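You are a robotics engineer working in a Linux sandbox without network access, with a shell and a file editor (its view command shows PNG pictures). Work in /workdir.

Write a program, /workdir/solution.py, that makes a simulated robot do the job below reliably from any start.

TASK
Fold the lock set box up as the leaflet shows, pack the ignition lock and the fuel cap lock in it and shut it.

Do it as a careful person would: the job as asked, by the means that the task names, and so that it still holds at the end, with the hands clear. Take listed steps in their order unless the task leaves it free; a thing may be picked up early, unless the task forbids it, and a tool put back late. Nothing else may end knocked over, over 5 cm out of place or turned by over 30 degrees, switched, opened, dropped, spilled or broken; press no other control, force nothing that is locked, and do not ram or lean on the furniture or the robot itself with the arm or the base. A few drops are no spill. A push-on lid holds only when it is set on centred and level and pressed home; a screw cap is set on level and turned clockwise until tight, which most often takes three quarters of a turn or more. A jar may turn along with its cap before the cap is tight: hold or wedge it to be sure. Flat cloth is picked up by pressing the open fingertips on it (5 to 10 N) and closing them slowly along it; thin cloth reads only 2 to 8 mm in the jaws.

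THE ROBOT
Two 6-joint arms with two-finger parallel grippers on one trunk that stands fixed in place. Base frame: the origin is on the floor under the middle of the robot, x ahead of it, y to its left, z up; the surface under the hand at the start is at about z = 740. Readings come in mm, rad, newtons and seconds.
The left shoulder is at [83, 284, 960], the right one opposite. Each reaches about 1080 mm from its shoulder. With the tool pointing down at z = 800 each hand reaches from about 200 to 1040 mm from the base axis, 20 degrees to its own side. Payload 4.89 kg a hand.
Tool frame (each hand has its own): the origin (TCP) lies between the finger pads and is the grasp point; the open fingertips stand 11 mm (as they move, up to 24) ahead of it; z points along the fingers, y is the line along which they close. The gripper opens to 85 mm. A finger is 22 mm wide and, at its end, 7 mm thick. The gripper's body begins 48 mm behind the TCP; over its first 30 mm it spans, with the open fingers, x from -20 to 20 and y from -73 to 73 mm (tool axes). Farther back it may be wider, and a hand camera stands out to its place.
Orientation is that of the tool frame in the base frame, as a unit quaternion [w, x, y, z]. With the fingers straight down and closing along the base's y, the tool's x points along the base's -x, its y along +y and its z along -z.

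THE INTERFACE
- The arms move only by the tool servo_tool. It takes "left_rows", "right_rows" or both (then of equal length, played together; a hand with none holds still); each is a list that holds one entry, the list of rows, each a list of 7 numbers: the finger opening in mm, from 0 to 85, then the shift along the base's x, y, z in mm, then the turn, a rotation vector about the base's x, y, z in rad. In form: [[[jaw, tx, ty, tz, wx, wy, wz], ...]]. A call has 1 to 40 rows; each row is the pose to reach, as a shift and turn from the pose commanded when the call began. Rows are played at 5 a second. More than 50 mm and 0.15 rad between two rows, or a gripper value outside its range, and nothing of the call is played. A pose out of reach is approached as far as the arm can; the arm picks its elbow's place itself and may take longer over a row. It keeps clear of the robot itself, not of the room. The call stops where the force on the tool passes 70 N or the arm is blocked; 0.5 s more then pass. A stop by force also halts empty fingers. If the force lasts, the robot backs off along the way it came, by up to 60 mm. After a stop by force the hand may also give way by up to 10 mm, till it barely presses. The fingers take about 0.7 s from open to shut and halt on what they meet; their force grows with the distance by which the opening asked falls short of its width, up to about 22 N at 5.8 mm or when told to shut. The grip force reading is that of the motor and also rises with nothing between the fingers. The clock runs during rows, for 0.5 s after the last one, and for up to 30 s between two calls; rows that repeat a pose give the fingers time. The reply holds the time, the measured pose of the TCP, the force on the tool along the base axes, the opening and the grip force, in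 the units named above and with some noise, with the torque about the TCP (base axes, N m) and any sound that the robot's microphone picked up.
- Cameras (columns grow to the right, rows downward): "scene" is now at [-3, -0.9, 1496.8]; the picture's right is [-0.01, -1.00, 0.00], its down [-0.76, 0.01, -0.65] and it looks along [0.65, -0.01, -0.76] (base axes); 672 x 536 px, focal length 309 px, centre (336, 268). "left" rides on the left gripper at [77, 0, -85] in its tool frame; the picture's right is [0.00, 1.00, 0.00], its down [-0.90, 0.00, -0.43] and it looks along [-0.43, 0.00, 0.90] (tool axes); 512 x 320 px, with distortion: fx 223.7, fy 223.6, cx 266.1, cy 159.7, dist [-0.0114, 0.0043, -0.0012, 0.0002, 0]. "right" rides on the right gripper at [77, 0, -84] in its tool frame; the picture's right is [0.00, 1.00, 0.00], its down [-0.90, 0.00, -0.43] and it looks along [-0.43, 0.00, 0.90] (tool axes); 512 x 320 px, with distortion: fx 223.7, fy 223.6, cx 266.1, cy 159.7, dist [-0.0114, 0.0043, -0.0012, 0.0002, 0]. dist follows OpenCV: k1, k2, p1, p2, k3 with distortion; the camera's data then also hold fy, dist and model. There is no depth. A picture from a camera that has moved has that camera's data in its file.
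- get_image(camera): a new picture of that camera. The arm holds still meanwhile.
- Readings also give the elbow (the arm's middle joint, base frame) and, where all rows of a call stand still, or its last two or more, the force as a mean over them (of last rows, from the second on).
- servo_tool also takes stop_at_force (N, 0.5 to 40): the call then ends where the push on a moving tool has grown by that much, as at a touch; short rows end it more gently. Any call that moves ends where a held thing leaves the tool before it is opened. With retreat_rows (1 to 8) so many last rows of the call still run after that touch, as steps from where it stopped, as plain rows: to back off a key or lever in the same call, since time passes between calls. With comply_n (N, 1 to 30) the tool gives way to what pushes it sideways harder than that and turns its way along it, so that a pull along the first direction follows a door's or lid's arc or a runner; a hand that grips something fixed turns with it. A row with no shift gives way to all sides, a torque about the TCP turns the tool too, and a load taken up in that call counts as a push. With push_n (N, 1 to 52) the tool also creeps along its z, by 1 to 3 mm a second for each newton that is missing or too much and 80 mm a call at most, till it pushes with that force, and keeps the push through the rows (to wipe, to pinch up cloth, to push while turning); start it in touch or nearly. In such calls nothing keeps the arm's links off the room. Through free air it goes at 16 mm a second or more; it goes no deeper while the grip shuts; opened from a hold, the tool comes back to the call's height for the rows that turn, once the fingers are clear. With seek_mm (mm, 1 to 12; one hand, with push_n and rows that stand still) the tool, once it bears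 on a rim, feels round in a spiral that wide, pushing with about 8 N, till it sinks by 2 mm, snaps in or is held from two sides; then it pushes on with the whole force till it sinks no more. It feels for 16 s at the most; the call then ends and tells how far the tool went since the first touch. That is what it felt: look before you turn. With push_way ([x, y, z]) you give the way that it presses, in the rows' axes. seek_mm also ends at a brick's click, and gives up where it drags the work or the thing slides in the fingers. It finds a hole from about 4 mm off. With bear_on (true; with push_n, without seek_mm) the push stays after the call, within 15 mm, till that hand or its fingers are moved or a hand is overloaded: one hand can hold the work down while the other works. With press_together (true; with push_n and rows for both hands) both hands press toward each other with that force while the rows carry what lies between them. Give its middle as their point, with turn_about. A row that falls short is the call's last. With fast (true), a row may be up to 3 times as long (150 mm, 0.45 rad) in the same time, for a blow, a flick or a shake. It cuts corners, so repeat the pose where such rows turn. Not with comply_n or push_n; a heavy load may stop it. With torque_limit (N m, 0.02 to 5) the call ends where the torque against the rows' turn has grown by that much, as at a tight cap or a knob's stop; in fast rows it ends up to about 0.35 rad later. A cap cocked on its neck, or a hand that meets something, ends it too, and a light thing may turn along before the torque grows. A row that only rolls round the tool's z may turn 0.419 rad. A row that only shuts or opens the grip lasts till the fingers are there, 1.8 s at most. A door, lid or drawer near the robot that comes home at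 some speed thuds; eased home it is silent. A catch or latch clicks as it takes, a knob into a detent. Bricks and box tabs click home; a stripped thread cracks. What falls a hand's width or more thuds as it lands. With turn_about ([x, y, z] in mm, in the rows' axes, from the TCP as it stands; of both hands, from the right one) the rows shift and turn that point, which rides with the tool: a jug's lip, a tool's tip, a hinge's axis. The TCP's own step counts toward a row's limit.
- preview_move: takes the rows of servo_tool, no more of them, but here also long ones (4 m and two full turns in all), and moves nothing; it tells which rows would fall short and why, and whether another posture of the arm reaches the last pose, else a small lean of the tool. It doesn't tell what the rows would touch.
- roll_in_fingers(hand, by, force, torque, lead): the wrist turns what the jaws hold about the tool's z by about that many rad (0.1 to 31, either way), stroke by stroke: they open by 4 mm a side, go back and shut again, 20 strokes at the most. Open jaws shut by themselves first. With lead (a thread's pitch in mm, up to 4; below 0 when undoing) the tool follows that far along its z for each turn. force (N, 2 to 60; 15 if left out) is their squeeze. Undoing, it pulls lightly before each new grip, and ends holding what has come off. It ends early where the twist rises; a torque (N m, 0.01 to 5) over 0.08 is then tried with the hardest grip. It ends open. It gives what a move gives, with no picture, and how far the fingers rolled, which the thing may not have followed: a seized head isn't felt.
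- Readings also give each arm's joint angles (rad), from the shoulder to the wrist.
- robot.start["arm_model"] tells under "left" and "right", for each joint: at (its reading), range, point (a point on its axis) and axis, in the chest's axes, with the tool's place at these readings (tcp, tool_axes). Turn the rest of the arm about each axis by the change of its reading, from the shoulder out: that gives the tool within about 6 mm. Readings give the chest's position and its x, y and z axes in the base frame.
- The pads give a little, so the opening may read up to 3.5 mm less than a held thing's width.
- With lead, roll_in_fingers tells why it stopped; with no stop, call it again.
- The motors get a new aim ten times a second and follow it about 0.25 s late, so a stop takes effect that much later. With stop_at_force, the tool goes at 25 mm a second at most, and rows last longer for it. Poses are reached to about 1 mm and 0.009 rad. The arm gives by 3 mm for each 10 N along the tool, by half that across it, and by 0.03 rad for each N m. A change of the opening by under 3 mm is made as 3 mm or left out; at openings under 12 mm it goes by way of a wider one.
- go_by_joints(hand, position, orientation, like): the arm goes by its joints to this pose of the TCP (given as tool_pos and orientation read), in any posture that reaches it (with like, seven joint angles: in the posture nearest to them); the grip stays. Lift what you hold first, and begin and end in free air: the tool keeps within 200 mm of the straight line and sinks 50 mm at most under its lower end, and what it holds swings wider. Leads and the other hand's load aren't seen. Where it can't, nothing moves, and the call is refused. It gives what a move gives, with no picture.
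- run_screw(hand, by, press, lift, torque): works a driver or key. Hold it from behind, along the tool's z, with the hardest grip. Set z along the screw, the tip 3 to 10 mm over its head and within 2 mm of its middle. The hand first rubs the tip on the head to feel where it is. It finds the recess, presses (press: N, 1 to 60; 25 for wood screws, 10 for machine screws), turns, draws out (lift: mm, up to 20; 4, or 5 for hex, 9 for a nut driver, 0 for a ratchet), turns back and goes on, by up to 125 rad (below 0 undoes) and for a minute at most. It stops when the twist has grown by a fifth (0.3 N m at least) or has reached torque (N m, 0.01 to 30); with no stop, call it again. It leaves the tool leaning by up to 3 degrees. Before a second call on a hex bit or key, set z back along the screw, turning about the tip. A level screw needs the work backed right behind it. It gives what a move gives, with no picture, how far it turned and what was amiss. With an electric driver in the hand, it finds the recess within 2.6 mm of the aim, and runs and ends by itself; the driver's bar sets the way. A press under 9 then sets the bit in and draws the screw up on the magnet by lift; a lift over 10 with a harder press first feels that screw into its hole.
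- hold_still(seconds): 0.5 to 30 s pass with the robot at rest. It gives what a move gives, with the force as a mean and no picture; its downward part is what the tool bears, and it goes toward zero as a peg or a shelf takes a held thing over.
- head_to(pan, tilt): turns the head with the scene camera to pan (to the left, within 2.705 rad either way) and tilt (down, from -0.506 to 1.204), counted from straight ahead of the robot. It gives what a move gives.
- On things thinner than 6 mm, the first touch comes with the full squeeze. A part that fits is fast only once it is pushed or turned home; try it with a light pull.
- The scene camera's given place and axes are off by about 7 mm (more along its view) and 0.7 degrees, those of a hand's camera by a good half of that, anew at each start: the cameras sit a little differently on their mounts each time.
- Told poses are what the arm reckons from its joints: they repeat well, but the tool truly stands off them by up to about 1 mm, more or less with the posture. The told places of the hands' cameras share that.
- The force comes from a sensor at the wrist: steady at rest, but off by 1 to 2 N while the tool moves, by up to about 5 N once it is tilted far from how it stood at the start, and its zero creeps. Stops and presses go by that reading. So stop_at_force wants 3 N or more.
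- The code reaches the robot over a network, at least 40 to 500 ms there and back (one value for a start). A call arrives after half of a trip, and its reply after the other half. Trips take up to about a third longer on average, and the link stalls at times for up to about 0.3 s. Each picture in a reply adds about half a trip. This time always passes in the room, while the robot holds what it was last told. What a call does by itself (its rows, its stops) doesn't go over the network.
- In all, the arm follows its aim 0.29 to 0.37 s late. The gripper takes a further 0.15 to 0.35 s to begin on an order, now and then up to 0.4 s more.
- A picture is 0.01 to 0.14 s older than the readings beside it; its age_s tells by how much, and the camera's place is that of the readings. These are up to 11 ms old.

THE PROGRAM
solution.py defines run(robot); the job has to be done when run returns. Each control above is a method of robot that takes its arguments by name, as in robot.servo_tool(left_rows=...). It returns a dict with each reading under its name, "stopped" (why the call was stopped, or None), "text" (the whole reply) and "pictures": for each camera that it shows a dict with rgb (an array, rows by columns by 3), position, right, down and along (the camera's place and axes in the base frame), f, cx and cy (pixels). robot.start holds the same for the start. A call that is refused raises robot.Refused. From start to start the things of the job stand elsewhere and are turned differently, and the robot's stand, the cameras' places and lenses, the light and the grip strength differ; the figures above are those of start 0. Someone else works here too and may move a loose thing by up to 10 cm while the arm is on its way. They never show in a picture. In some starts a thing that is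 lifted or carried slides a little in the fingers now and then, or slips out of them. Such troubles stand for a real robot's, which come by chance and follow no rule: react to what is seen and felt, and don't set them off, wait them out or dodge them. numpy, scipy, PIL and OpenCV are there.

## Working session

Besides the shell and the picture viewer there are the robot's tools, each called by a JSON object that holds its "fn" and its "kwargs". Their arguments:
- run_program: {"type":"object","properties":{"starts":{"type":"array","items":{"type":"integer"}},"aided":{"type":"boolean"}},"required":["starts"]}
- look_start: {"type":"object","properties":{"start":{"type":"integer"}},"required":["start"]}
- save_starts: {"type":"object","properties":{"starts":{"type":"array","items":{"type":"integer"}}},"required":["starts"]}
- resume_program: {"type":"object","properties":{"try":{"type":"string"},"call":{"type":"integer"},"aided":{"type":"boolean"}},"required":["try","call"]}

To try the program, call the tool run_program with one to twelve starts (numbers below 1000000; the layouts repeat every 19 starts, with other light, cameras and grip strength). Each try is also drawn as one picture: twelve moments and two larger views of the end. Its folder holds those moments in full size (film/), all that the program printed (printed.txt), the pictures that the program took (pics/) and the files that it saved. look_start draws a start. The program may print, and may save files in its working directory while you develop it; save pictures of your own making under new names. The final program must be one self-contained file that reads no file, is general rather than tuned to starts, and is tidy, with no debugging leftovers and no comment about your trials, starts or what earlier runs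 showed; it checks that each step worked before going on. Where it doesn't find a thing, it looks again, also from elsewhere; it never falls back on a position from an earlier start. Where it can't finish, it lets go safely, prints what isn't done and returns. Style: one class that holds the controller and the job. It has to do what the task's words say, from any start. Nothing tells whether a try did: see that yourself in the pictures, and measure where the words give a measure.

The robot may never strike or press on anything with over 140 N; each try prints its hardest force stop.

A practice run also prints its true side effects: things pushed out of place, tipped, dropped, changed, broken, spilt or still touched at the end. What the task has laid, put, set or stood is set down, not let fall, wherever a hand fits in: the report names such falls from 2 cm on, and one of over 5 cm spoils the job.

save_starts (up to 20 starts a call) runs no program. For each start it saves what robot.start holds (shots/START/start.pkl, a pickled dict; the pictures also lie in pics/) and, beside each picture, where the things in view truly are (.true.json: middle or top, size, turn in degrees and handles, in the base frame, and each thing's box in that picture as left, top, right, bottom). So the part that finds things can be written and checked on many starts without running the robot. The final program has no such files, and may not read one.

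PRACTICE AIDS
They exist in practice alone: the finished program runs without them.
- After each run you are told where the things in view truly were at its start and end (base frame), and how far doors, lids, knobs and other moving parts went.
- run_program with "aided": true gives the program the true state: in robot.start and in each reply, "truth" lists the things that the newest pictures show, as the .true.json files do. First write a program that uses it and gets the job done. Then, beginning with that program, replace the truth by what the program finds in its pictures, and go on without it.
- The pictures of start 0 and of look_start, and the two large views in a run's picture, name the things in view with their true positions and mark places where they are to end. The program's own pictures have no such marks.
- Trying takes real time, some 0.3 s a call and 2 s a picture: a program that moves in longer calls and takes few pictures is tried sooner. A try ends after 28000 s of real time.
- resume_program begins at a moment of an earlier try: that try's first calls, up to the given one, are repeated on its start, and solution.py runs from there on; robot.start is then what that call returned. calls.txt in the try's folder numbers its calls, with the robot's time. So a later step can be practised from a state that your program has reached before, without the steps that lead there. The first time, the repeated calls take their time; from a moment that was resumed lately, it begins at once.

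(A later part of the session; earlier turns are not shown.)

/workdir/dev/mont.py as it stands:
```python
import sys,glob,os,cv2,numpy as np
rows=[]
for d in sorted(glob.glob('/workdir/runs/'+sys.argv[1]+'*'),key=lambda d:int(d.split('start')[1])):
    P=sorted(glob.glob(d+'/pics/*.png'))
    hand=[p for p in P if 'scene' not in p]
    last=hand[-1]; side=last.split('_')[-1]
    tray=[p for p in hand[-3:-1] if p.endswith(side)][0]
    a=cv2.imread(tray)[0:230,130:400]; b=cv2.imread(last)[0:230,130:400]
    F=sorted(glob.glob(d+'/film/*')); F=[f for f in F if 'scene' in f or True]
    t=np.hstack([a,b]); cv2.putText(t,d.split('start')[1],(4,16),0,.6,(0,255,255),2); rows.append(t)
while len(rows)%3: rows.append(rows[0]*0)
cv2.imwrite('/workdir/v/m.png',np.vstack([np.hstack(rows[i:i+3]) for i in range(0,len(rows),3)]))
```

{"fn": "run_program", "kwargs": {"starts": [441219,225836,529629,848528,98130,128209,705279,155192,493338,763675,110230,669860]}}

```text
start 441219: the program ran to its end; ended at 714 s after 298 calls; force stops 0; side effects: none; picture: runs/051_start441219/film.png
truly, at the start (base frame, mm): lock set box middle [601.0, -63.0, 741.0], turned -109.0 degrees; ignition lock middle [723.0, -364.0, 757.0], turned -163.0 degrees; lock set box inside top [603.0, -64.0, 743.0], turned -109.0 degrees; fuel cap lock middle [694.0, 106.0, 756.0], turned -8.0 degrees; lock set box left front ear middle [550.0, 77.0, 741.0], turned to -0.0 degrees (shut 90.0, open 0.0); lock set box left side middle [640.0, 46.0, 741.0], turned to 0.0 degrees (shut 90.0, open 0.0); lock set box inner wall middle [462.0, -14.0, 741.0], turned to -0.0 degrees (shut 90.0, open 0.0); lock set box wall top middle [487.0, -23.0, 741.0], turned to -0.0 degrees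 (shut 90.0, open 0.0); lock set box front wall middle [513.0, -33.0, 741.0], turned to -0.0 degrees (shut 90.0, open 0.0); lock set box left back ear middle [727.0, 15.0, 741.0], turned to 0.0 degrees (shut 90.0, open 0.0); lock set box right back ear middle [650.0, -203.0, 741.0], turned to 0.0 degrees (shut 90.0, open 0.0); lock set box right lid wing middle [740.0, -224.0, 741.0], turned to 0.0 degrees (shut 90.0, open 0.0); lock set box right side middle [563.0, -173.0, 741.0], turned to 0.0 degrees (shut 90.0, open 0.0); lock set box back wall middle [689.0, -94.0, 741.0], turned to -0.0 degrees (shut 90.0, open 0.0); lock set box right front ear middle [473.0, -141.0, 741.0], turned to -0.0 degrees (shut 90.0, open 0.0); lock set box left lid wing middle [810.0, -26.0, 741.0], turned to 0.0 degrees (shut 90.0, open 0.0)
truly, at the end (base frame, mm): 
truly, parts that move: lock set box left front ear turns from 90 (shut) to 0 (open) degrees: -0 at the start, -17.3 to 146.3 on the way, 89.6 at the end; lock set box left side turns from 90 (shut) to 0 (open) degrees: 0 at the start, -0.1 to 142.3 on the way, 89.3 at the end; lock set box inner wall turns from 90 (shut) to 0 (open) degrees: -0 at the start, -0.5 to 123 on the way, 92.9 at the end; lock set box wall top turns from 90 (shut) to 0 (open) degrees: -0 at the start, -0 to 88.2 on the way, 86.2 at the end; lock set box front wall turns from 90 (shut) to 0 (open) degrees: -0 at the start, -0 to 90.5 on the way, 89.4 at the end; lock set box left back ear turns from 90 (shut) to 0 (open) degrees: 0 at the start, -17.2 to 146.8 on the way, 89.4 at the end; lock set box right back ear turns from 90 (shut) to 0 (open) degrees: 0 at the start, -16.8 to 143.7 on the way, 89.4 at the end; lock set box right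 lid wing turns from 90 (shut) to 0 (open) degrees: 0 at the start, 0 to 160.3 on the way, 95.5 at the end
The box is folded, both locks are in it and its lid is shut.

start 225836: the program ran to its end; ended at 672 s after 294 calls; force stops 0; side effects: none; picture: runs/051_start225836/film.png
truly, at the start (base frame, mm): lock set box middle [700.0, -41.0, 741.0], turned 20.0 degrees; ignition lock middle [820.0, -387.0, 757.0], turned -136.0 degrees; lock set box inside top [699.0, -40.0, 743.0], turned 20.0 degrees; fuel cap lock middle [705.0, 270.0, 756.0], turned 114.0 degrees; lock set box left front ear middle [623.0, -169.0, 741.0], turned to -0.0 degrees (shut 90.0, open 0.0); lock set box lid flap middle [612.0, 208.0, 741.0], turned to 0.0 degrees (shut 90.0, open 0.0); lock set box left lid wing middle [539.0, 97.0, 741.0], turned to 0.0 degrees (shut 90.0, open 0.0); lock set box inner wall middle [749.0, -180.0, 741.0], turned to 0.0 degrees (shut 90.0, open 0.0); lock set box wall top middle [740.0, -155.0, 741.0], turned to -0.0 degrees (shut 90.0, open 0.0); lock set box left side middle [591.0, -80.0, 741.0], turned to 0.0 degrees (shut 90.0, open 0.0); lock set box front wall middle [731.0, -129.0, 741.0], turned to -0.0 degrees (shut 90.0, open 0.0); lock set box lid middle [639.0, 130.0, 741.0], turned to -0.0 degrees (shut 90.0, open 0.0); lock set box left back ear middle [560.0, 8.0, 741.0], turned to 0.0 degrees (shut 90.0, open 0.0); lock set box back wall middle [669.0, 47.0, 741.0], turned to -0.0 degrees (shut 90.0, open 0.0); lock set box right lid wing middle [737.0, 167.0, 741.0], turned to 0.0 degrees (shut 90.0, open 0.0); lock set box right front ear middle [840.0, -92.0, 741.0], turned to -0.0 degrees (shut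 90.0, open 0.0)
truly, at the end (base frame, mm): lock set box middle [659.0, -68.0, 741.0], turned 0.0 degrees; ignition lock middle [629.0, -61.0, 760.0], turned -131.0 degrees; lock set box inside top [659.0, -66.0, 743.0], turned 0.0 degrees; fuel cap lock middle [706.0, -66.0, 759.0], turned 113.0 degrees
truly, parts that move: lock set box left front ear turns from 90 (shut) to 0 (open) degrees: -0 at the start, -15.8 to 145.7 on the way, 89.6 at the end; lock set box lid flap turns from 90 (shut) to 0 (open) degrees: 0 at the start, 0 to 109.5 on the way, 86.1 at the end; lock set box left lid wing turns from 90 (shut) to 0 (open) degrees: 0 at the start, 0 to 159.3 on the way, 95 at the end; lock set box inner wall turns from 90 (shut) to 0 (open) degrees: 0 at the start, -0.3 to 122.6 on the way, 97 at the end; lock set box wall top turns from 90 (shut) to 0 (open) degrees: -0 at the start, -0 to 84 on the way, 82.1 at the end; lock set box left side turns from 90 (shut) to 0 (open) degrees: 0 at the start, 0 to 141.8 on the way, 89.5 at the end; lock set box front wall turns from 90 (shut) to 0 (open) degrees: -0 at the start, -0 to 90.6 on the way, 89.5 at the end; lock set box lid turns from 90 (shut) to 0 (open) degrees: -0 at the start, -0.2 to 93.6 on the way, 93.6 at the end
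The box is folded, both locks are in it and its lid is shut.

start 529629: the program ran to its end; ended at 727 s after 280 calls; force stops 0; side effects: none; picture: runs/051_start529629/film.png
truly, at the start (base frame, mm): lock set box middle [634.0, 33.0, 741.0], turned -155.0 degrees; ignition lock middle [613.0, -323.0, 757.0], turned -116.0 degrees; lock set box inside top [634.0, 31.0, 743.0], turned -155.0 degrees; fuel cap lock middle [769.0, 421.0, 756.0], turned -151.0 degrees; lock set box right lid wing middle [617.0, -179.0, 741.0], turned to 0.0 degrees (shut 90.0, open 0.0); lock set box right back ear middle [568.0, -100.0, 741.0], turned to 0.0 degrees (shut 90.0, open 0.0); lock set box lid flap middle [746.0, -207.0, 741.0], turned to 0.0 degrees (shut 90.0, open 0.0); lock set box lid middle [711.0, -132.0, 741.0], turned to -0.0 degrees (shut 90.0, open 0.0); lock set box left front ear middle [698.0, 168.0, 741.0], turned to -0.0 degrees (shut 90.0, open 0.0); lock set box inner wall middle [571.0, 166.0, 741.0], turned to 0.0 degrees (shut 90.0, open 0.0); lock set box wall top middle [582.0, 142.0, 741.0], turned to -0.0 degrees (shut 90.0, open 0.0); lock set box back wall middle [673.0, -52.0, 741.0], turned to -0.0 degrees (shut 90.0, open 0.0); lock set box front wall middle [594.0, 117.0, 741.0], turned to -0.0 degrees (shut 90.0, open 0.0); lock set box right side middle [529.0, -17.0, 741.0], turned to 0.0 degrees (shut 90.0, open 0.0); lock set box left side middle [738.0, 82.0, 741.0], turned to 0.0 degrees (shut 90.0, open 0.0); lock set box left lid wing middle [807.0, -90.0, 741.0], turned to 0.0 degrees (shut 90.0, open 0.0)
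truly, at the end (base frame, mm): 
truly, parts that move: lock set box right lid wing turns from 90 (shut) to 0 (open) degrees: 0 at the start, 0 to 157.2 on the way, 93.8 at the end; lock set box right back ear turns from 90 (shut) to 0 (open) degrees: 0 at the start, -18.1 to 147.8 on the way, 89.5 at the end; lock set box lid flap turns from 90 (shut) to 0 (open) degrees: 0 at the start, 0 to 106.1 on the way, 87.6 at the end; lock set box lid turns from 90 (shut) to 0 (open) degrees: -0 at the start, -0.2 to 92.4 on the way, 92.4 at the end; lock set box left front ear turns from 90 (shut) to 0 (open) degrees: -0 at the start, -17.4 to 143.8 on the way, 89.6 at the end; lock set box inner wall turns from 90 (shut) to 0 (open) degrees: 0 at the start, -0.2 to 122.7 on the way, 97.7 at the end; lock set box wall top turns from 90 (shut) to 0 (open) degrees: -0 at the start, -0 to 83.2 on the way, 81.3 at the end; lock set box back wall turns from 90 (shut) to 0 (open) degrees: -0 at the start, -1.1 to 90.5 on the way, 88.9 at the end
The box is folded, both locks are in it and its lid is shut.

start 848528: the program ran to its end; ended at 659 s after 283 calls; force stops 0; side effects: none; picture: runs/051_start848528/film.png
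truly, at the start (base frame, mm): lock set box middle [797.0, 0.0, 741.0], turned -20.0 degrees; ignition lock middle [836.0, -291.0, 757.0], turned -60.0 degrees; lock set box inside top [798.0, 1.0, 743.0], turned -20.0 degrees; fuel cap lock middle [777.0, 355.0, 756.0], turned -130.0 degrees; lock set box inner wall middle [746.0, -139.0, 741.0], turned to -0.0 degrees (shut 90.0, open 0.0); lock set box wall top middle [756.0, -114.0, 741.0], turned to -0.0 degrees (shut 90.0, open 0.0); lock set box left front ear middle [656.0, -49.0, 741.0], turned to -0.0 degrees (shut 90.0, open 0.0); lock set box front wall middle [765.0, -88.0, 741.0], turned to -0.0 degrees (shut 90.0, open 0.0); lock set box left back ear middle [721.0, 127.0, 741.0], turned to 0.0 degrees (shut 90.0, open 0.0); lock set box left lid wing middle [763.0, 209.0, 741.0], turned to 0.0 degrees (shut 90.0, open 0.0); lock set box right front ear middle [873.0, -130.0, 741.0], turned to -0.0 degrees (shut 90.0, open 0.0); lock set box left side middle [689.0, 40.0, 741.0], turned to 0.0 degrees (shut 90.0, open 0.0)
truly, at the end (base frame, mm): lock set box middle [714.0, -48.0, 741.0], turned 0.0 degrees; ignition lock middle [685.0, -42.0, 760.0], turned 49.0 degrees; lock set box inside top [714.0, -46.0, 743.0], turned 0.0 degrees; fuel cap lock middle [761.0, -45.0, 759.0], turned -127.0 degrees
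truly, parts that move: lock set box inner wall turns from 90 (shut) to 0 (open) degrees: -0 at the start, -0.1 to 122.1 on the way, 90.6 at the end; lock set box wall top turns from 90 (shut) to 0 (open) degrees: -0 at the start, -0 to 90.6 on the way, 88.6 at the end; lock set box left front ear turns from 90 (shut) to 0 (open) degrees: -0 at the start, -14.5 to 145 on the way, 89.6 at the end; lock set box front wall turns from 90 (shut) to 0 (open) degrees: -0 at the start, -0 to 90.6 on the way, 89.4 at the end; lock set box left back ear turns from 90 (shut) to 0 (open) degrees: 0 at the start, -14.5 to 144 on the way, 89.5 at the end; lock set box left lid wing turns from 90 (shut) to 0 (open) degrees: 0 at the start, 0 to 159.2 on the way, 94.9 at the end; lock set box right front ear turns from 90 (shut) to 0 (open) degrees: -0 at the start, -16.4 to 146.2 on the way, 89.6 at the end; lock set box left side turns from 90 (shut) to 0 (open) degrees: 0 at the start, 0 to 141.5 on the way, 89.7 at the end
The ignition lock has slipped out of the fingers and has to be picked up again.
The box is folded, both locks are in it and its lid is shut.

start 98130: the program ran to its end; ended at 686 s after 306 calls; force stops 0; side effects: none; picture: runs/051_start98130/film.png
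truly, at the start (base frame, mm): lock set box middle [763.0, 45.0, 741.0], turned 9.0 degrees; ignition lock middle [590.0, -308.0, 757.0], turned 62.0 degrees; lock set box inside top [762.0, 46.0, 743.0], turned 9.0 degrees; fuel cap lock middle [820.0, 360.0, 756.0], turned -113.0 degrees; lock set box lid flap middle [722.0, 306.0, 741.0], turned to 0.0 degrees (shut 90.0, open 0.0); lock set box lid middle [735.0, 224.0, 741.0], turned to -0.0 degrees (shut 90.0, open 0.0); lock set box left lid wing middle [631.0, 211.0, 741.0], turned to 0.0 degrees (shut 90.0, open 0.0); lock set box right lid wing middle [838.0, 243.0, 741.0], turned to 0.0 degrees (shut 90.0, open 0.0); lock set box back wall middle [748.0, 137.0, 741.0], turned to -0.0 degrees (shut 90.0, open 0.0); lock set box left back ear middle [634.0, 119.0, 741.0], turned to 0.0 degrees (shut 90.0, open 0.0); lock set box left front ear middle [663.0, -67.0, 741.0], turned to -0.0 degrees (shut 90.0, open 0.0); lock set box right back ear middle [862.0, 154.0, 741.0], turned to 0.0 degrees (shut 90.0, open 0.0); lock set box inner wall middle [785.0, -101.0, 741.0], turned to -0.0 degrees (shut 90.0, open 0.0); lock set box wall top middle [781.0, -75.0, 741.0], turned to -0.0 degrees (shut 90.0, open 0.0); lock set box front wall middle [777.0, -48.0, 741.0], turned to -0.0 degrees (shut 90.0, open 0.0); lock set box left side middle [648.0, 27.0, 741.0], turned to 0.0 degrees (shut 90.0, open 0.0)
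truly, at the end (base frame, mm): lock set box middle [664.0, -46.0, 741.0], turned 0.0 degrees; ignition lock middle [631.0, -43.0, 760.0], turned 49.0 degrees; lock set box inside top [664.0, -44.0, 743.0], turned 0.0 degrees; fuel cap lock middle [710.0, -45.0, 759.0], turned -109.0 degrees
truly, parts that move: lock set box lid flap turns from 90 (shut) to 0 (open) degrees: 0 at the start, 0 to 110.1 on the way, 88 at the end; lock set box lid turns from 90 (shut) to 0 (open) degrees: -0 at the start, -0.2 to 92.2 on the way, 92.2 at the end; lock set box left lid wing turns from 90 (shut) to 0 (open) degrees: 0 at the start, 0 to 158.7 on the way, 94.7 at the end; lock set box right lid wing turns from 90 (shut) to 0 (open) degrees: 0 at the start, 0 to 160.1 on the way, 95.5 at the end; lock set box back wall turns from 90 (shut) to 0 (open) degrees: -0 at the start, -1.1 to 90.5 on the way, 89.7 at the end; lock set box left back ear turns from 90 (shut) to 0 (open) degrees: 0 at the start, -17.4 to 146.6 on the way, 89.6 at the end; lock set box left front ear turns from 90 (shut) to 0 (open) degrees: -0 at the start, -17.4 to 146.6 on the way, 89.6 at the end; lock set box right back ear turns from 90 (shut) to 0 (open) degrees: 0 at the start, -14.5 to 143 on the way, 89.6 at the end
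The ignition lock has slipped out of the fingers and has to be picked up again.
The box is folded, both locks are in it and its lid is shut.

start 128209: the program ran to its end; ended at 710 s after 289 calls; force stops 0; side effects: none; picture: runs/051_start128209/film.png
truly, at the start (base frame, mm): lock set box middle [583.0, 45.0, 741.0], turned -17.0 degrees; ignition lock middle [663.0, -308.0, 757.0], turned 78.0 degrees; lock set box inside top [584.0, 47.0, 743.0], turned -17.0 degrees; fuel cap lock middle [541.0, 347.0, 756.0], turned -167.0 degrees; lock set box left lid wing middle [538.0, 252.0, 741.0], turned to 0.0 degrees (shut 90.0, open 0.0); lock set box lid flap middle [662.0, 298.0, 741.0], turned to 0.0 degrees (shut 90.0, open 0.0); lock set box lid middle [637.0, 218.0, 741.0], turned to -0.0 degrees (shut 90.0, open 0.0); lock set box left back ear middle [501.0, 168.0, 741.0], turned to 0.0 degrees (shut 90.0, open 0.0); lock set box back wall middle [611.0, 134.0, 741.0], turned to -0.0 degrees (shut 90.0, open 0.0); lock set box inner wall middle [539.0, -96.0, 741.0], turned to 0.0 degrees (shut 90.0, open 0.0); lock set box right front ear middle [665.0, -80.0, 741.0], turned to -0.0 degrees (shut 90.0, open 0.0); lock set box right lid wing middle [738.0, 190.0, 741.0], turned to 0.0 degrees (shut 90.0, open 0.0); lock set box wall top middle [547.0, -70.0, 741.0], turned to -0.0 degrees (shut 90.0, open 0.0); lock set box front wall middle [556.0, -44.0, 741.0], turned to -0.0 degrees (shut 90.0, open 0.0); lock set box left side middle [473.0, 80.0, 741.0], turned to 0.0 degrees (shut 90.0, open 0.0); lock set box right back ear middle [721.0, 100.0, 741.0], turned to 0.0 degrees (shut 90.0, open 0.0)
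truly, at the end (base frame, mm): lock set box middle [564.0, -30.0, 741.0], turned 0.0 degrees; ignition lock middle [533.0, -26.0, 760.0], turned 49.0 degrees; lock set box inside top [564.0, -28.0, 743.0], turned 0.0 degrees; fuel cap lock middle [610.0, -27.0, 759.0], turned -168.0 degrees
truly, parts that move: lock set box left lid wing turns from 90 (shut) to 0 (open) degrees: 0 at the start, 0 to 158.5 on the way, 94.6 at the end; lock set box lid flap turns from 90 (shut) to 0 (open) degrees: 0 at the start, 0 to 109.5 on the way, 87.5 at the end; lock set box lid turns from 90 (shut) to 0 (open) degrees: -0 at the start, -0.3 to 92.6 on the way, 92.6 at the end; lock set box left back ear turns from 90 (shut) to 0 (open) degrees: 0 at the start, -14.7 to 146.3 on the way, 89.5 at the end; lock set box back wall turns from 90 (shut) to 0 (open) degrees: -0 at the start, -0.9 to 90.5 on the way, 89.3 at the end; lock set box inner wall turns from 90 (shut) to 0 (open) degrees: 0 at the start, -0.3 to 122.6 on the way, 88 at the end; lock set box right front ear turns from 90 (shut) to 0 (open) degrees: -0 at the start, -13.1 to 146.2 on the way, 89.6 at the end; lock set box right lid wing turns from 90 (shut) to 0 (open) degrees: 0 at the start, 0 to 159 on the way, 94.9 at the end
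The box is folded, both locks are in it and its lid is shut.

start 705279: the program ran to its end; ended at 694 s after 285 calls; force stops 0; side effects: none; picture: runs/051_start705279/film.png
truly, at the start (base frame, mm): lock set box middle [680.0, 32.0, 741.0], turned 157.0 degrees; ignition lock middle [635.0, -294.0, 757.0], turned -173.0 degrees; lock set box inside top [680.0, 30.0, 743.0], turned 157.0 degrees; fuel cap lock middle [589.0, 468.0, 756.0], turned -130.0 degrees; lock set box lid flap middle [575.0, -211.0, 741.0], turned to 0.0 degrees (shut 90.0, open 0.0); lock set box lid middle [608.0, -134.0, 741.0], turned to -0.0 degrees (shut 90.0, open 0.0); lock set box right lid wing middle [511.0, -95.0, 741.0], turned to 0.0 degrees (shut 90.0, open 0.0); lock set box left lid wing middle [704.0, -179.0, 741.0], turned to 0.0 degrees (shut 90.0, open 0.0); lock set box back wall middle [643.0, -54.0, 741.0], turned to -0.0 degrees (shut 90.0, open 0.0); lock set box right back ear middle [538.0, -7.0, 741.0], turned to 0.0 degrees (shut 90.0, open 0.0); lock set box left back ear middle [750.0, -99.0, 741.0], turned to 0.0 degrees (shut 90.0, open 0.0); lock set box right side middle [574.0, 78.0, 741.0], turned to 0.0 degrees (shut 90.0, open 0.0); lock set box right front ear middle [612.0, 165.0, 741.0], turned to -0.0 degrees (shut 90.0, open 0.0); lock set box left side middle [787.0, -14.0, 741.0], turned to 0.0 degrees (shut 90.0, open 0.0); lock set box inner wall middle [739.0, 167.0, 741.0], turned to 0.0 degrees (shut 90.0, open 0.0); lock set box wall top middle [728.0, 143.0, 741.0], turned to -0.0 degrees (shut 90.0, open 0.0)
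truly, at the end (base frame, mm): 
truly, parts that move: lock set box lid flap turns from 90 (shut) to 0 (open) degrees: 0 at the start, 0 to 106.2 on the way, 86.3 at the end; lock set box lid turns from 90 (shut) to 0 (open) degrees: -0 at the start, -0.1 to 93.4 on the way, 93.4 at the end; lock set box right lid wing turns from 90 (shut) to 0 (open) degrees: 0 at the start, 0 to 159.6 on the way, 95.2 at the end; lock set box left lid wing turns from 90 (shut) to 0 (open) degrees: 0 at the start, 0 to 159.2 on the way, 94.9 at the end; lock set box back wall turns from 90 (shut) to 0 (open) degrees: -0 at the start, -0.8 to 90.5 on the way, 87.9 at the end; lock set box right back ear turns from 90 (shut) to 0 (open) degrees: 0 at the start, -19.3 to 146.9 on the way, 89.5 at the end; lock set box left back ear turns from 90 (shut) to 0 (open) degrees: 0 at the start, -14.7 to 144.8 on the way, 89.4 at the end; lock set box right side turns from 90 (shut) to 0 (open) degrees: 0 at the start, 0 to 143 on the way, 89.9 at the end
The box is folded, both locks are in it and its lid is shut.

start 155192: the program ran to its end; ended at 660 s after 275 calls; force stops 0; side effects: none; picture: runs/051_start155192/film.png
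truly, at the start (base frame, mm): lock set box middle [642.0, 36.0, 741.0], turned -38.0 degrees; ignition lock middle [626.0, -381.0, 757.0], turned 118.0 degrees; lock set box inside top [643.0, 37.0, 743.0], turned -38.0 degrees; fuel cap lock middle [712.0, 395.0, 756.0], turned 177.0 degrees; lock set box right front ear middle [674.0, -110.0, 741.0], turned to -0.0 degrees (shut 90.0, open 0.0); lock set box inner wall middle [550.0, -80.0, 741.0], turned to 0.0 degrees (shut 90.0, open 0.0); lock set box wall top middle [567.0, -59.0, 741.0], turned to -0.0 degrees (shut 90.0, open 0.0); lock set box front wall middle [584.0, -37.0, 741.0], turned to -0.0 degrees (shut 90.0, open 0.0); lock set box left lid wing middle [674.0, 245.0, 741.0], turned to 0.0 degrees (shut 90.0, open 0.0); lock set box right side middle [733.0, -36.0, 741.0], turned to 0.0 degrees (shut 90.0, open 0.0); lock set box left back ear middle [609.0, 180.0, 741.0], turned to 0.0 degrees (shut 90.0, open 0.0); lock set box lid flap middle [807.0, 243.0, 741.0], turned to 0.0 degrees (shut 90.0, open 0.0); lock set box lid middle [755.0, 178.0, 741.0], turned to -0.0 degrees (shut 90.0, open 0.0); lock set box left front ear middle [493.0, 33.0, 741.0], turned to -0.0 degrees (shut 90.0, open 0.0); lock set box back wall middle [700.0, 109.0, 741.0], turned to -0.0 degrees (shut 90.0, open 0.0); lock set box left side middle [551.0, 108.0, 741.0], turned to 0.0 degrees (shut 90.0, open 0.0)
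truly, at the end (base frame, mm): lock set box middle [612.0, -67.0, 741.0], turned 0.0 degrees; ignition lock middle [581.0, -63.0, 760.0], turned -131.0 degrees; lock set box inside top [612.0, -66.0, 743.0], turned 0.0 degrees; fuel cap lock middle [658.0, -67.0, 759.0], turned 176.0 degrees
truly, parts that move: lock set box right front ear turns from 90 (shut) to 0 (open) degrees: -0 at the start, -18.6 to 144.9 on the way, 89.6 at the end; lock set box inner wall turns from 90 (shut) to 0 (open) degrees: 0 at the start, 0 to 122.4 on the way, 96.1 at the end; lock set box wall top turns from 90 (shut) to 0 (open) degrees: -0 at the start, -0 to 84.9 on the way, 83 at the end; lock set box front wall turns from 90 (shut) to 0 (open) degrees: -0 at the start, -0 to 90.6 on the way, 89.4 at the end; lock set box left lid wing turns from 90 (shut) to 0 (open) degrees: 0 at the start, 0 to 158.6 on the way, 94.6 at the end; lock set box right side turns from 90 (shut) to 0 (open) degrees: 0 at the start, 0 to 142.7 on the way, 89.3 at the end; lock set box left back ear turns from 90 (shut) to 0 (open) degrees: 0 at the start, -16.4 to 146 on the way, 89.6 at the end; lock set box lid flap turns from 90 (shut) to 0 (open) degrees: 0 at the start, 0 to 108.4 on the way, 87.9 at the end
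The box is folded, both locks are in it and its lid is shut.

start 493338: the program ran to its end; ended at 656 s after 296 calls; force stops 0; side effects: none; picture: runs/051_start493338/film.png
truly, at the start (base frame, mm): lock set box middle [649.0, 43.0, 741.0], turned 104.0 degrees; ignition lock middle [607.0, -321.0, 757.0], turned 24.0 degrees; lock set box inside top [647.0, 43.0, 743.0], turned 104.0 degrees; fuel cap lock middle [855.0, 232.0, 756.0], turned -100.0 degrees; lock set box right side middle [620.0, 155.0, 741.0], turned to 0.0 degrees (shut 90.0, open 0.0); lock set box right back ear middle [530.0, 132.0, 741.0], turned to 0.0 degrees (shut 90.0, open 0.0); lock set box right front ear middle [712.0, 179.0, 741.0], turned to 0.0 degrees (shut 90.0, open 0.0); lock set box right lid wing middle [444.0, 99.0, 741.0], turned to 0.0 degrees (shut 90.0, open 0.0); lock set box left side middle [678.0, -69.0, 741.0], turned to -0.0 degrees (shut 90.0, open 0.0); lock set box back wall middle [559.0, 20.0, 741.0], turned to 0.0 degrees (shut 90.0, open 0.0); lock set box left back ear middle [588.0, -92.0, 741.0], turned to 0.0 degrees (shut 90.0, open 0.0); lock set box left front ear middle [770.0, -45.0, 741.0], turned to -0.0 degrees (shut 90.0, open 0.0); lock set box front wall middle [739.0, 66.0, 741.0], turned to -0.0 degrees (shut 90.0, open 0.0); lock set box lid middle [473.0, -2.0, 741.0], turned to -0.0 degrees (shut 90.0, open 0.0); lock set box wall top middle [766.0, 73.0, 741.0], turned to 0.0 degrees (shut 90.0, open 0.0); lock set box left lid wing middle [497.0, -104.0, 741.0], turned to 0.0 degrees (shut 90.0, open 0.0)
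truly, at the end (base frame, mm): 
truly, parts that move: lock set box right side turns from 90 (shut) to 0 (open) degrees: 0 at the start, -0.1 to 142.4 on the way, 89.7 at the end; lock set box right back ear turns from 90 (shut) to 0 (open) degrees: 0 at the start, -17.6 to 146.8 on the way, 89.6 at the end; lock set box right front ear turns from 90 (shut) to 0 (open) degrees: 0 at the start, -17.6 to 146.1 on the way, 89.6 at the end; lock set box right lid wing turns from 90 (shut) to 0 (open) degrees: 0 at the start, 0 to 159.3 on the way, 95 at the end; lock set box left side turns from 90 (shut) to 0 (open) degrees: -0 at the start, -0 to 142.6 on the way, 89.3 at the end; lock set box back wall turns from 90 (shut) to 0 (open) degrees: 0 at the start, -0.9 to 90.5 on the way, 89.6 at the end; lock set box left back ear turns from 90 (shut) to 0 (open) degrees: 0 at the start, -18.2 to 144.7 on the way, 89.5 at the end; lock set box left front ear turns from 90 (shut) to 0 (open) degrees: -0 at the start, -18.2 to 144.5 on the way, 89.6 at the end
The box is folded, both locks are in it and its lid is shut.

start 763675: the program ran to its end; ended at 610 s after 269 calls; force stops 0; side effects: none; picture: runs/051_start763675/film.png
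truly, at the start (base frame, mm): lock set box middle [775.0, 15.0, 741.0], turned -146.0 degrees; ignition lock middle [678.0, -374.0, 757.0], turned -91.0 degrees; lock set box inside top [776.0, 14.0, 743.0], turned -146.0 degrees; fuel cap lock middle [919.0, 251.0, 756.0], turned 143.0 degrees; lock set box right lid wing middle [790.0, -196.0, 741.0], turned to 0.0 degrees (shut 90.0, open 0.0); lock set box right back ear middle [731.0, -126.0, 741.0], turned to 0.0 degrees (shut 90.0, open 0.0); lock set box inner wall middle [692.0, 137.0, 741.0], turned to 0.0 degrees (shut 90.0, open 0.0); lock set box left front ear middle [817.0, 158.0, 741.0], turned to -0.0 degrees (shut 90.0, open 0.0); lock set box wall top middle [707.0, 115.0, 741.0], turned to -0.0 degrees (shut 90.0, open 0.0); lock set box front wall middle [722.0, 92.0, 741.0], turned to -0.0 degrees (shut 90.0, open 0.0); lock set box lid flap middle [922.0, -205.0, 741.0], turned to 0.0 degrees (shut 90.0, open 0.0); lock set box lid middle [876.0, -135.0, 741.0], turned to -0.0 degrees (shut 90.0, open 0.0); lock set box right side middle [679.0, -50.0, 741.0], turned to 0.0 degrees (shut 90.0, open 0.0); lock set box back wall middle [827.0, -62.0, 741.0], turned to -0.0 degrees (shut 90.0, open 0.0); lock set box left side middle [871.0, 80.0, 741.0], turned to 0.0 degrees (shut 90.0, open 0.0); lock set box right front ear middle [626.0, 29.0, 741.0], turned to -0.0 degrees (shut 90.0, open 0.0)
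truly, at the end (base frame, mm): lock set box middle [709.0, 69.0, 741.0], turned -180.0 degrees
truly, parts that move: lock set box right lid wing turns from 90 (shut) to 0 (open) degrees: 0 at the start, 0 to 157.9 on the way, 94 at the end; lock set box right back ear turns from 90 (shut) to 0 (open) degrees: 0 at the start, -14.5 to 146 on the way, 89.4 at the end; lock set box inner wall turns from 90 (shut) to 0 (open) degrees: 0 at the start, -0.3 to 122.6 on the way, 87.9 at the end; lock set box left front ear turns from 90 (shut) to 0 (open) degrees: -0 at the start, -14.7 to 144.3 on the way, 89.6 at the end; lock set box wall top turns from 90 (shut) to 0 (open) degrees: -0 at the start, -0 to 93.2 on the way, 91.3 at the end; lock set box front wall turns from 90 (shut) to 0 (open) degrees: -0 at the start, -0 to 90.5 on the way, 89.4 at the end; lock set box lid flap turns from 90 (shut) to 0 (open) degrees: 0 at the start, 0 to 108.2 on the way, 86.2 at the end; lock set box lid turns from 90 (shut) to 0 (open) degrees: -0 at the start, -0.2 to 93.4 on the way, 93.4 at the end
The box is folded, both locks are in it and its lid is shut.

start 110230: the program ran to its end; ended at 689 s after 289 calls; force stops 0; side effects: none; picture: runs/051_start110230/film.png
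truly, at the start (base frame, mm): lock set box middle [788.0, 115.0, 741.0], turned 159.0 degrees; ignition lock middle [897.0, -140.0, 757.0], turned 26.0 degrees; lock set box inside top [787.0, 114.0, 743.0], turned 159.0 degrees; fuel cap lock middle [658.0, 448.0, 756.0], turned 36.0 degrees; lock set box right front ear middle [715.0, 246.0, 741.0], turned to -0.0 degrees (shut 90.0, open 0.0); lock set box lid flap middle [691.0, -131.0, 741.0], turned to 0.0 degrees (shut 90.0, open 0.0); lock set box right lid wing middle [623.0, -18.0, 741.0], turned to 0.0 degrees (shut 90.0, open 0.0); lock set box lid middle [722.0, -54.0, 741.0], turned to -0.0 degrees (shut 90.0, open 0.0); lock set box right side middle [680.0, 157.0, 741.0], turned to 0.0 degrees (shut 90.0, open 0.0); lock set box right back ear middle [646.0, 71.0, 741.0], turned to 0.0 degrees (shut 90.0, open 0.0); lock set box inner wall middle [842.0, 253.0, 741.0], turned to 0.0 degrees (shut 90.0, open 0.0); lock set box wall top middle [832.0, 228.0, 741.0], turned to -0.0 degrees (shut 90.0, open 0.0); lock set box front wall middle [822.0, 202.0, 741.0], turned to -0.0 degrees (shut 90.0, open 0.0); lock set box back wall middle [754.0, 28.0, 741.0], turned to -0.0 degrees (shut 90.0, open 0.0); lock set box left lid wing middle [818.0, -95.0, 741.0], turned to 0.0 degrees (shut 90.0, open 0.0)
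truly, at the end (base frame, mm): 
truly, parts that move: lock set box right front ear turns from 90 (shut) to 0 (open) degrees: -0 at the start, -14.4 to 145.7 on the way, 89.6 at the end; lock set box lid flap turns from 90 (shut) to 0 (open) degrees: 0 at the start, 0 to 110.3 on the way, 87.3 at the end; lock set box right lid wing turns from 90 (shut) to 0 (open) degrees: 0 at the start, 0 to 157.1 on the way, 93.7 at the end; lock set box lid turns from 90 (shut) to 0 (open) degrees: -0 at the start, -0.2 to 92.6 on the way, 92.6 at the end; lock set box right side turns from 90 (shut) to 0 (open) degrees: 0 at the start, 0 to 141.4 on the way, 89.3 at the end; lock set box right back ear turns from 90 (shut) to 0 (open) degrees: 0 at the start, -14.4 to 145 on the way, 89.5 at the end; lock set box inner wall turns from 90 (shut) to 0 (open) degrees: 0 at the start, -0.1 to 123.9 on the way, 97.2 at the end; lock set box wall top turns from 90 (shut) to 0 (open) degrees: -0 at the start, -0 to 83.7 on the way, 81.8 at the end
The box is folded, both locks are in it and its lid is shut.

start 669860: the program ran to its end; ended at 684 s after 306 calls; force stops 0; side effects: none; picture: runs/051_start669860/film.png
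truly, at the start (base frame, mm): lock set box middle [724.0, -208.0, 741.0], turned 15.0 degrees; ignition lock middle [570.0, -396.0, 757.0], turned -73.0 degrees; lock set box inside top [724.0, -206.0, 743.0], turned 15.0 degrees; fuel cap lock middle [746.0, 198.0, 756.0], turned -143.0 degrees; lock set box lid flap middle [656.0, 48.0, 741.0], turned to 0.0 degrees (shut 90.0, open 0.0); lock set box left lid wing middle [575.0, -57.0, 741.0], turned to 0.0 degrees (shut 90.0, open 0.0); lock set box lid middle [677.0, -33.0, 741.0], turned to -0.0 degrees (shut 90.0, open 0.0); lock set box right lid wing middle [778.0, -3.0, 741.0], turned to 0.0 degrees (shut 90.0, open 0.0); lock set box left back ear middle [589.0, -148.0, 741.0], turned to 0.0 degrees (shut 90.0, open 0.0); lock set box back wall middle [700.0, -118.0, 741.0], turned to -0.0 degrees (shut 90.0, open 0.0); lock set box left front ear middle [638.0, -329.0, 741.0], turned to -0.0 degrees (shut 90.0, open 0.0); lock set box inner wall middle [763.0, -350.0, 741.0], turned to 0.0 degrees (shut 90.0, open 0.0); lock set box wall top middle [756.0, -324.0, 741.0], turned to -0.0 degrees (shut 90.0, open 0.0); lock set box front wall middle [749.0, -298.0, 741.0], turned to -0.0 degrees (shut 90.0, open 0.0); lock set box left side middle [613.0, -238.0, 741.0], turned to 0.0 degrees (shut 90.0, open 0.0); lock set box right back ear middle [812.0, -88.0, 741.0], turned to 0.0 degrees (shut 90.0, open 0.0)
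truly, at the end (base frame, mm): lock set box middle [613.0, -70.0, 741.0], turned 0.0 degrees; ignition lock middle [581.0, -66.0, 760.0], turned 49.0 degrees; lock set box inside top [613.0, -68.0, 743.0], turned 0.0 degrees; fuel cap lock middle [659.0, -68.0, 759.0], turned -143.0 degrees
truly, parts that move: lock set box lid flap turns from 90 (shut) to 0 (open) degrees: 0 at the start, 0 to 108.8 on the way, 88.2 at the end; lock set box left lid wing turns from 90 (shut) to 0 (open) degrees: 0 at the start, 0 to 159.7 on the way, 95.3 at the end; lock set box lid turns from 90 (shut) to 0 (open) degrees: -0 at the start, -0.1 to 91.9 on the way, 91.9 at the end; lock set box right lid wing turns from 90 (shut) to 0 (open) degrees: 0 at the start, 0 to 159.1 on the way, 94.9 at the end; lock set box left back ear turns from 90 (shut) to 0 (open) degrees: 0 at the start, -17.6 to 145.4 on the way, 89.5 at the end; lock set box back wall turns from 90 (shut) to 0 (open) degrees: -0 at the start, -1 to 90.5 on the way, 89.2 at the end; lock set box left front ear turns from 90 (shut) to 0 (open) degrees: -0 at the start, -17.6 to 147 on the way, 89.6 at the end; lock set box inner wall turns from 90 (shut) to 0 (open) degrees: 0 at the start, -0.1 to 123.8 on the way, 90.5 at the end
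The box is folded, both locks are in it and its lid is shut.
```

```bash
cd /workdir && python3 dev/mont.py 051 && cp solution.py dev/final_v2.py
```

```text
(no output)
```

View /workdir/v/m.png

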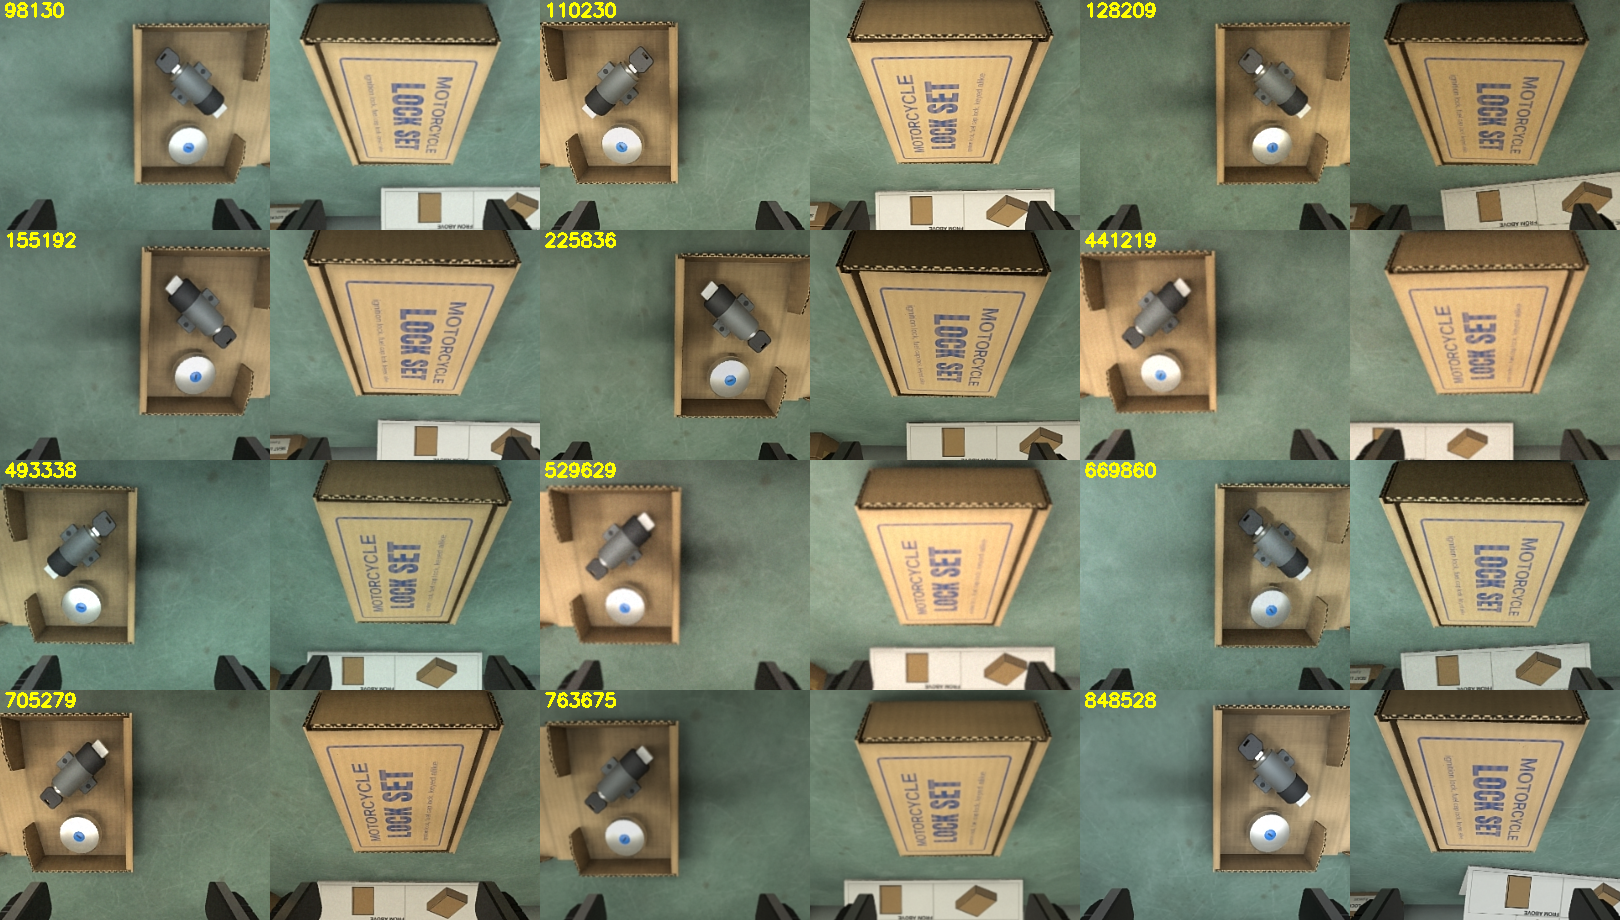

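```bash
cd /workdir && cat rx && cat dev/devlog.py | head -120 && ls dev
```

```text
#!/bin/bash
# rx RUN CALL : build a resume experiment
cd /workdir; python3 dev/st.py $1 $2 > dev/state.py; ./mk "dev/state.py dev/res.py dev/exp.py"


# ---- development only
import json, sys, traceback
np.set_printoptions(precision=1,suppress=True,linewidth=200)
LOG=open('log.txt','w')
def log(*a): print(*a,file=LOG); LOG.flush()
SHORT={'left side':'Ls','right side':'Rs','left front ear':'Lf','right front ear':'Rf','left back ear':'Lb','right back ear':'Rb','front wall':'F','wall top':'T','inner wall':'I','back wall':'B','lid':'Lid','left lid wing':'Lw','right lid wing':'Rw','lid flap':'Fl'}
REF={'left side':(-91.5,0),'right side':(91.5,0),'front wall':(0,-69.1),'back wall':(0,69.1),'lid':(0,117),'lid flap':(0,245.2),'left lid wing':(-86.9,181.3),'right lid wing':(86.9,181.3),'wall top':(0,-117)}
class Dev(LockSetPacker):
    n=0; truth={}; shots=[]
    def true_box(s):
        t=s.truth; b=t.get('lock set box')
        if not b: return None
        now=lambda k: abs(t.get('lock set box '+k,{}).get('now',9))<1
        A=[(0,0)];Q=[b['centre'][:2]]
        for k,v in REF.items():
            if 'lock set box '+k not in t or (k=='wall top' and not now('front wall')) or ('lid' in k and not now('back wall')) or ('lid ' in k and not now('lid')): continue
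            A.append(v);Q.append(t['lock set box '+k]['pivot'][:2])
        A=np.array(A,float)@[1,1j];Q=np.array(Q)@[1,1j]
        a=np.angle(np.sum((Q-Q.mean())*np.conj(A-A.mean()))) if len(A)>2 else np.radians(b['yaw'])
        c=Q.mean()-A.mean()*np.exp(1j*a); return np.array([c.real,c.imag,np.degrees(a)])
    def call(s,name,**kw):
        r=LockSetPacker.call(s,name,**kw); s.n+=1
        if r.get('truth'): s.truth={t['name']:t for t in r['truth']}
        f=sys._getframe(1); st=[]
        while f:
            if f.f_code.co_name not in('call','go','move','shift','<listcomp>','<lambda>','run','wait','both','wrapped','picture') and f.f_globals is globals(): st.append(f'{f.f_code.co_name}:{f.f_lineno}' if not st else f.f_code.co_name)
            f=f.f_back
        o=f"{s.n} {'<'.join(st[:2])}"
        tb=s.true_box(); ang={SHORT[k[13:]]:v['now'] for k,v in s.truth.items() if 'now' in v}
        if name=='get_image':
            o+=' PIC '+kw['camera']
            s.shots.append(dict(n=s.n,cam=kw['camera'],where=st,box=list(s.box),true=None if tb is None else list(tb),ang=ang,angles=dict(s.angles),mirror=s.mirror,mount=list(s.mounts[kw['camera']]),rise=s.rise.get(kw['camera'],0),edge=s.table_edge,locks={k:v for k,v in s.truth.items() if k in LOCKS},tool=None if kw['camera']=='scene' else [np.array(x).tolist() for x in s.measured(kw['camera'])]))
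            json.dump(s.shots,open('shots.json','w'))
        elif name!='head_to':
            for h,l in((s.lid_hand,'L'),(s.front_hand,'F')):
                if s.tip(h)[2]<125: o+=f" {l}{s.tip(h).round(1)}f{s.force(h).round(0).astype(int)}w{s.opening(h):.0f}"
        if tb is not None:
            d=(tb-s.box)[:2]@s.box_axes(s.box)[0][:2,:2]; o+=f" box({d[0]:.1f},{d[1]:.1f},{wrap(tb[2]-s.box[2]):.1f})"+(f"t{s.truth['lock set box']['tilt']}" if s.truth['lock set box']['tilt'] else '')
        o+=' '+' '.join(f"{k}={v:.0f}" for k,v in sorted(ang.items()) if abs(v)>.7)
        for h in HANDS:
            if name=='get_image' and np.linalg.norm(s.measured(h)[0]-s.aim[h][0])>3: o+=f' DRIFT {h} {s.measured(h)[0]-s.aim[h][0]}'
        if name=='get_image' or 'transfer' in st or 'grasp' in ''.join(st): o+=''.join(f" {k[:3]}{np.round(v['centre']).astype(int)}" for k,v in s.truth.items() if k in LOCKS)
        if r.get('stopped'): o+=' STOP '+r['stopped'][:110]
        for l in r['text'].split('\n'):
            if any(w in l for w in('heard','short')): o+=' | '+l[:150]
        log(re.sub(r'\[ +','[',re.sub(r' +',' ',o))); return r
def _wrap(name):
    fn=getattr(LockSetPacker,name)
    def wrapped(s,*a,**k):
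        r=fn(s,*a,**k)
        def short(x):
            if isinstance(x,dict): return {k[:3]:short(v) for k,v in x.items() if k not in('points','name')} if 'rgb' not in x else 'pic'
            if isinstance(x,(list,tuple)): return [short(v) for v in (x if len(x)<8 else x[-1:])]
            if isinstance(x,np.ndarray): return x.round(1).tolist() if x.size<7 else '.'
            return round(float(x),2) if isinstance(x,(float,np.floating)) else x
        log('   #',name,short(r), a[1] if name in('measure_angle','flute_angle') else short(s.loose) if name=='map_table' else short(s.rise) if name=='feel_table' else short(s.mounts) if name=='calibrate' else '',s.table_edge if name=='map_table' else ''); return r
    setattr(Dev,name,wrapped)
for _n in ('fit_box','plan_slide','see_locks','lid_is_down','map_table','feel_table','calibrate','pry','measure_angle','flute_angle','in_hand','lid_state','locks_inside'):
    if hasattr(LockSetPacker,_n): _wrap(_n)
def run(robot):
    d=Dev(robot)
    try: d.run()
    except Exception: log(traceback.format_exc()); print(traceback.format_exc()[-600:])
    log('time',d.reply['time'])
    if robot.start.get('truth'): d.picture('scene')
8_shut_onefinger.py
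base.py
devlog.py
ed.py
exp.py
exp_miss.py
exp_plain.py
final_v1.py
final_v2.py
geo.py
h.py
mont.py
ops.py
ortho_all.py
res.py
st.py
state.py
t1.py
t2.py
t3.py
t4.py
t5.py
t6.py
t7.py
t8.py
truth.json
truth.py
```

```bash
cd /workdir && grep -n -i "click" runs/051_start529629/calls.txt | head; sed -n '150,200p' runs/051_start529629/calls.txt | cut -c1-220
```

```text
150 401.5 s servo_tool
151 402.9 s servo_tool
152 404.4 s servo_tool
153 405.8 s servo_tool
154 407.2 s servo_tool
155 408.6 s servo_tool
156 412.6 s hold_still
157 414.8 s servo_tool
158 416.8 s servo_tool
159 418.4 s servo_tool
160 420.0 s servo_tool
161 422.6 s servo_tool
162 423.0 s get_image
163 423.6 s get_image
164 425.9 s servo_tool
165 428.4 s servo_tool
166 430.6 s servo_tool
167 431.8 s servo_tool
168 434.4 s servo_tool
169 437.3 s servo_tool
170 438.7 s servo_tool
171 442.1 s servo_tool
172 444.9 s servo_tool
173 449.6 s servo_tool
174 460.5 s hold_still
175 463.9 s servo_tool
176 466.9 s servo_tool
177 469.8 s servo_tool
178 473.2 s servo_tool
179 476.0 s servo_tool
180 480.6 s servo_tool
181 491.6 s hold_still
182 495.0 s servo_tool
183 496.9 s servo_tool
184 501.1 s servo_tool
185 502.8 s servo_tool
186 505.0 s servo_tool
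187 506.2 s servo_tool
188 508.0 s servo_tool
189 510.9 s servo_tool
190 512.3 s servo_tool
191 513.5 s servo_tool
192 517.0 s servo_tool
193 519.8 s servo_tool
194 523.0 s servo_tool
195 525.3 s servo_tool
196 527.1 s servo_tool
197 529.3 s servo_tool
198 533.5 s servo_tool
199 534.0 s get_image
200 534.6 s get_image
```

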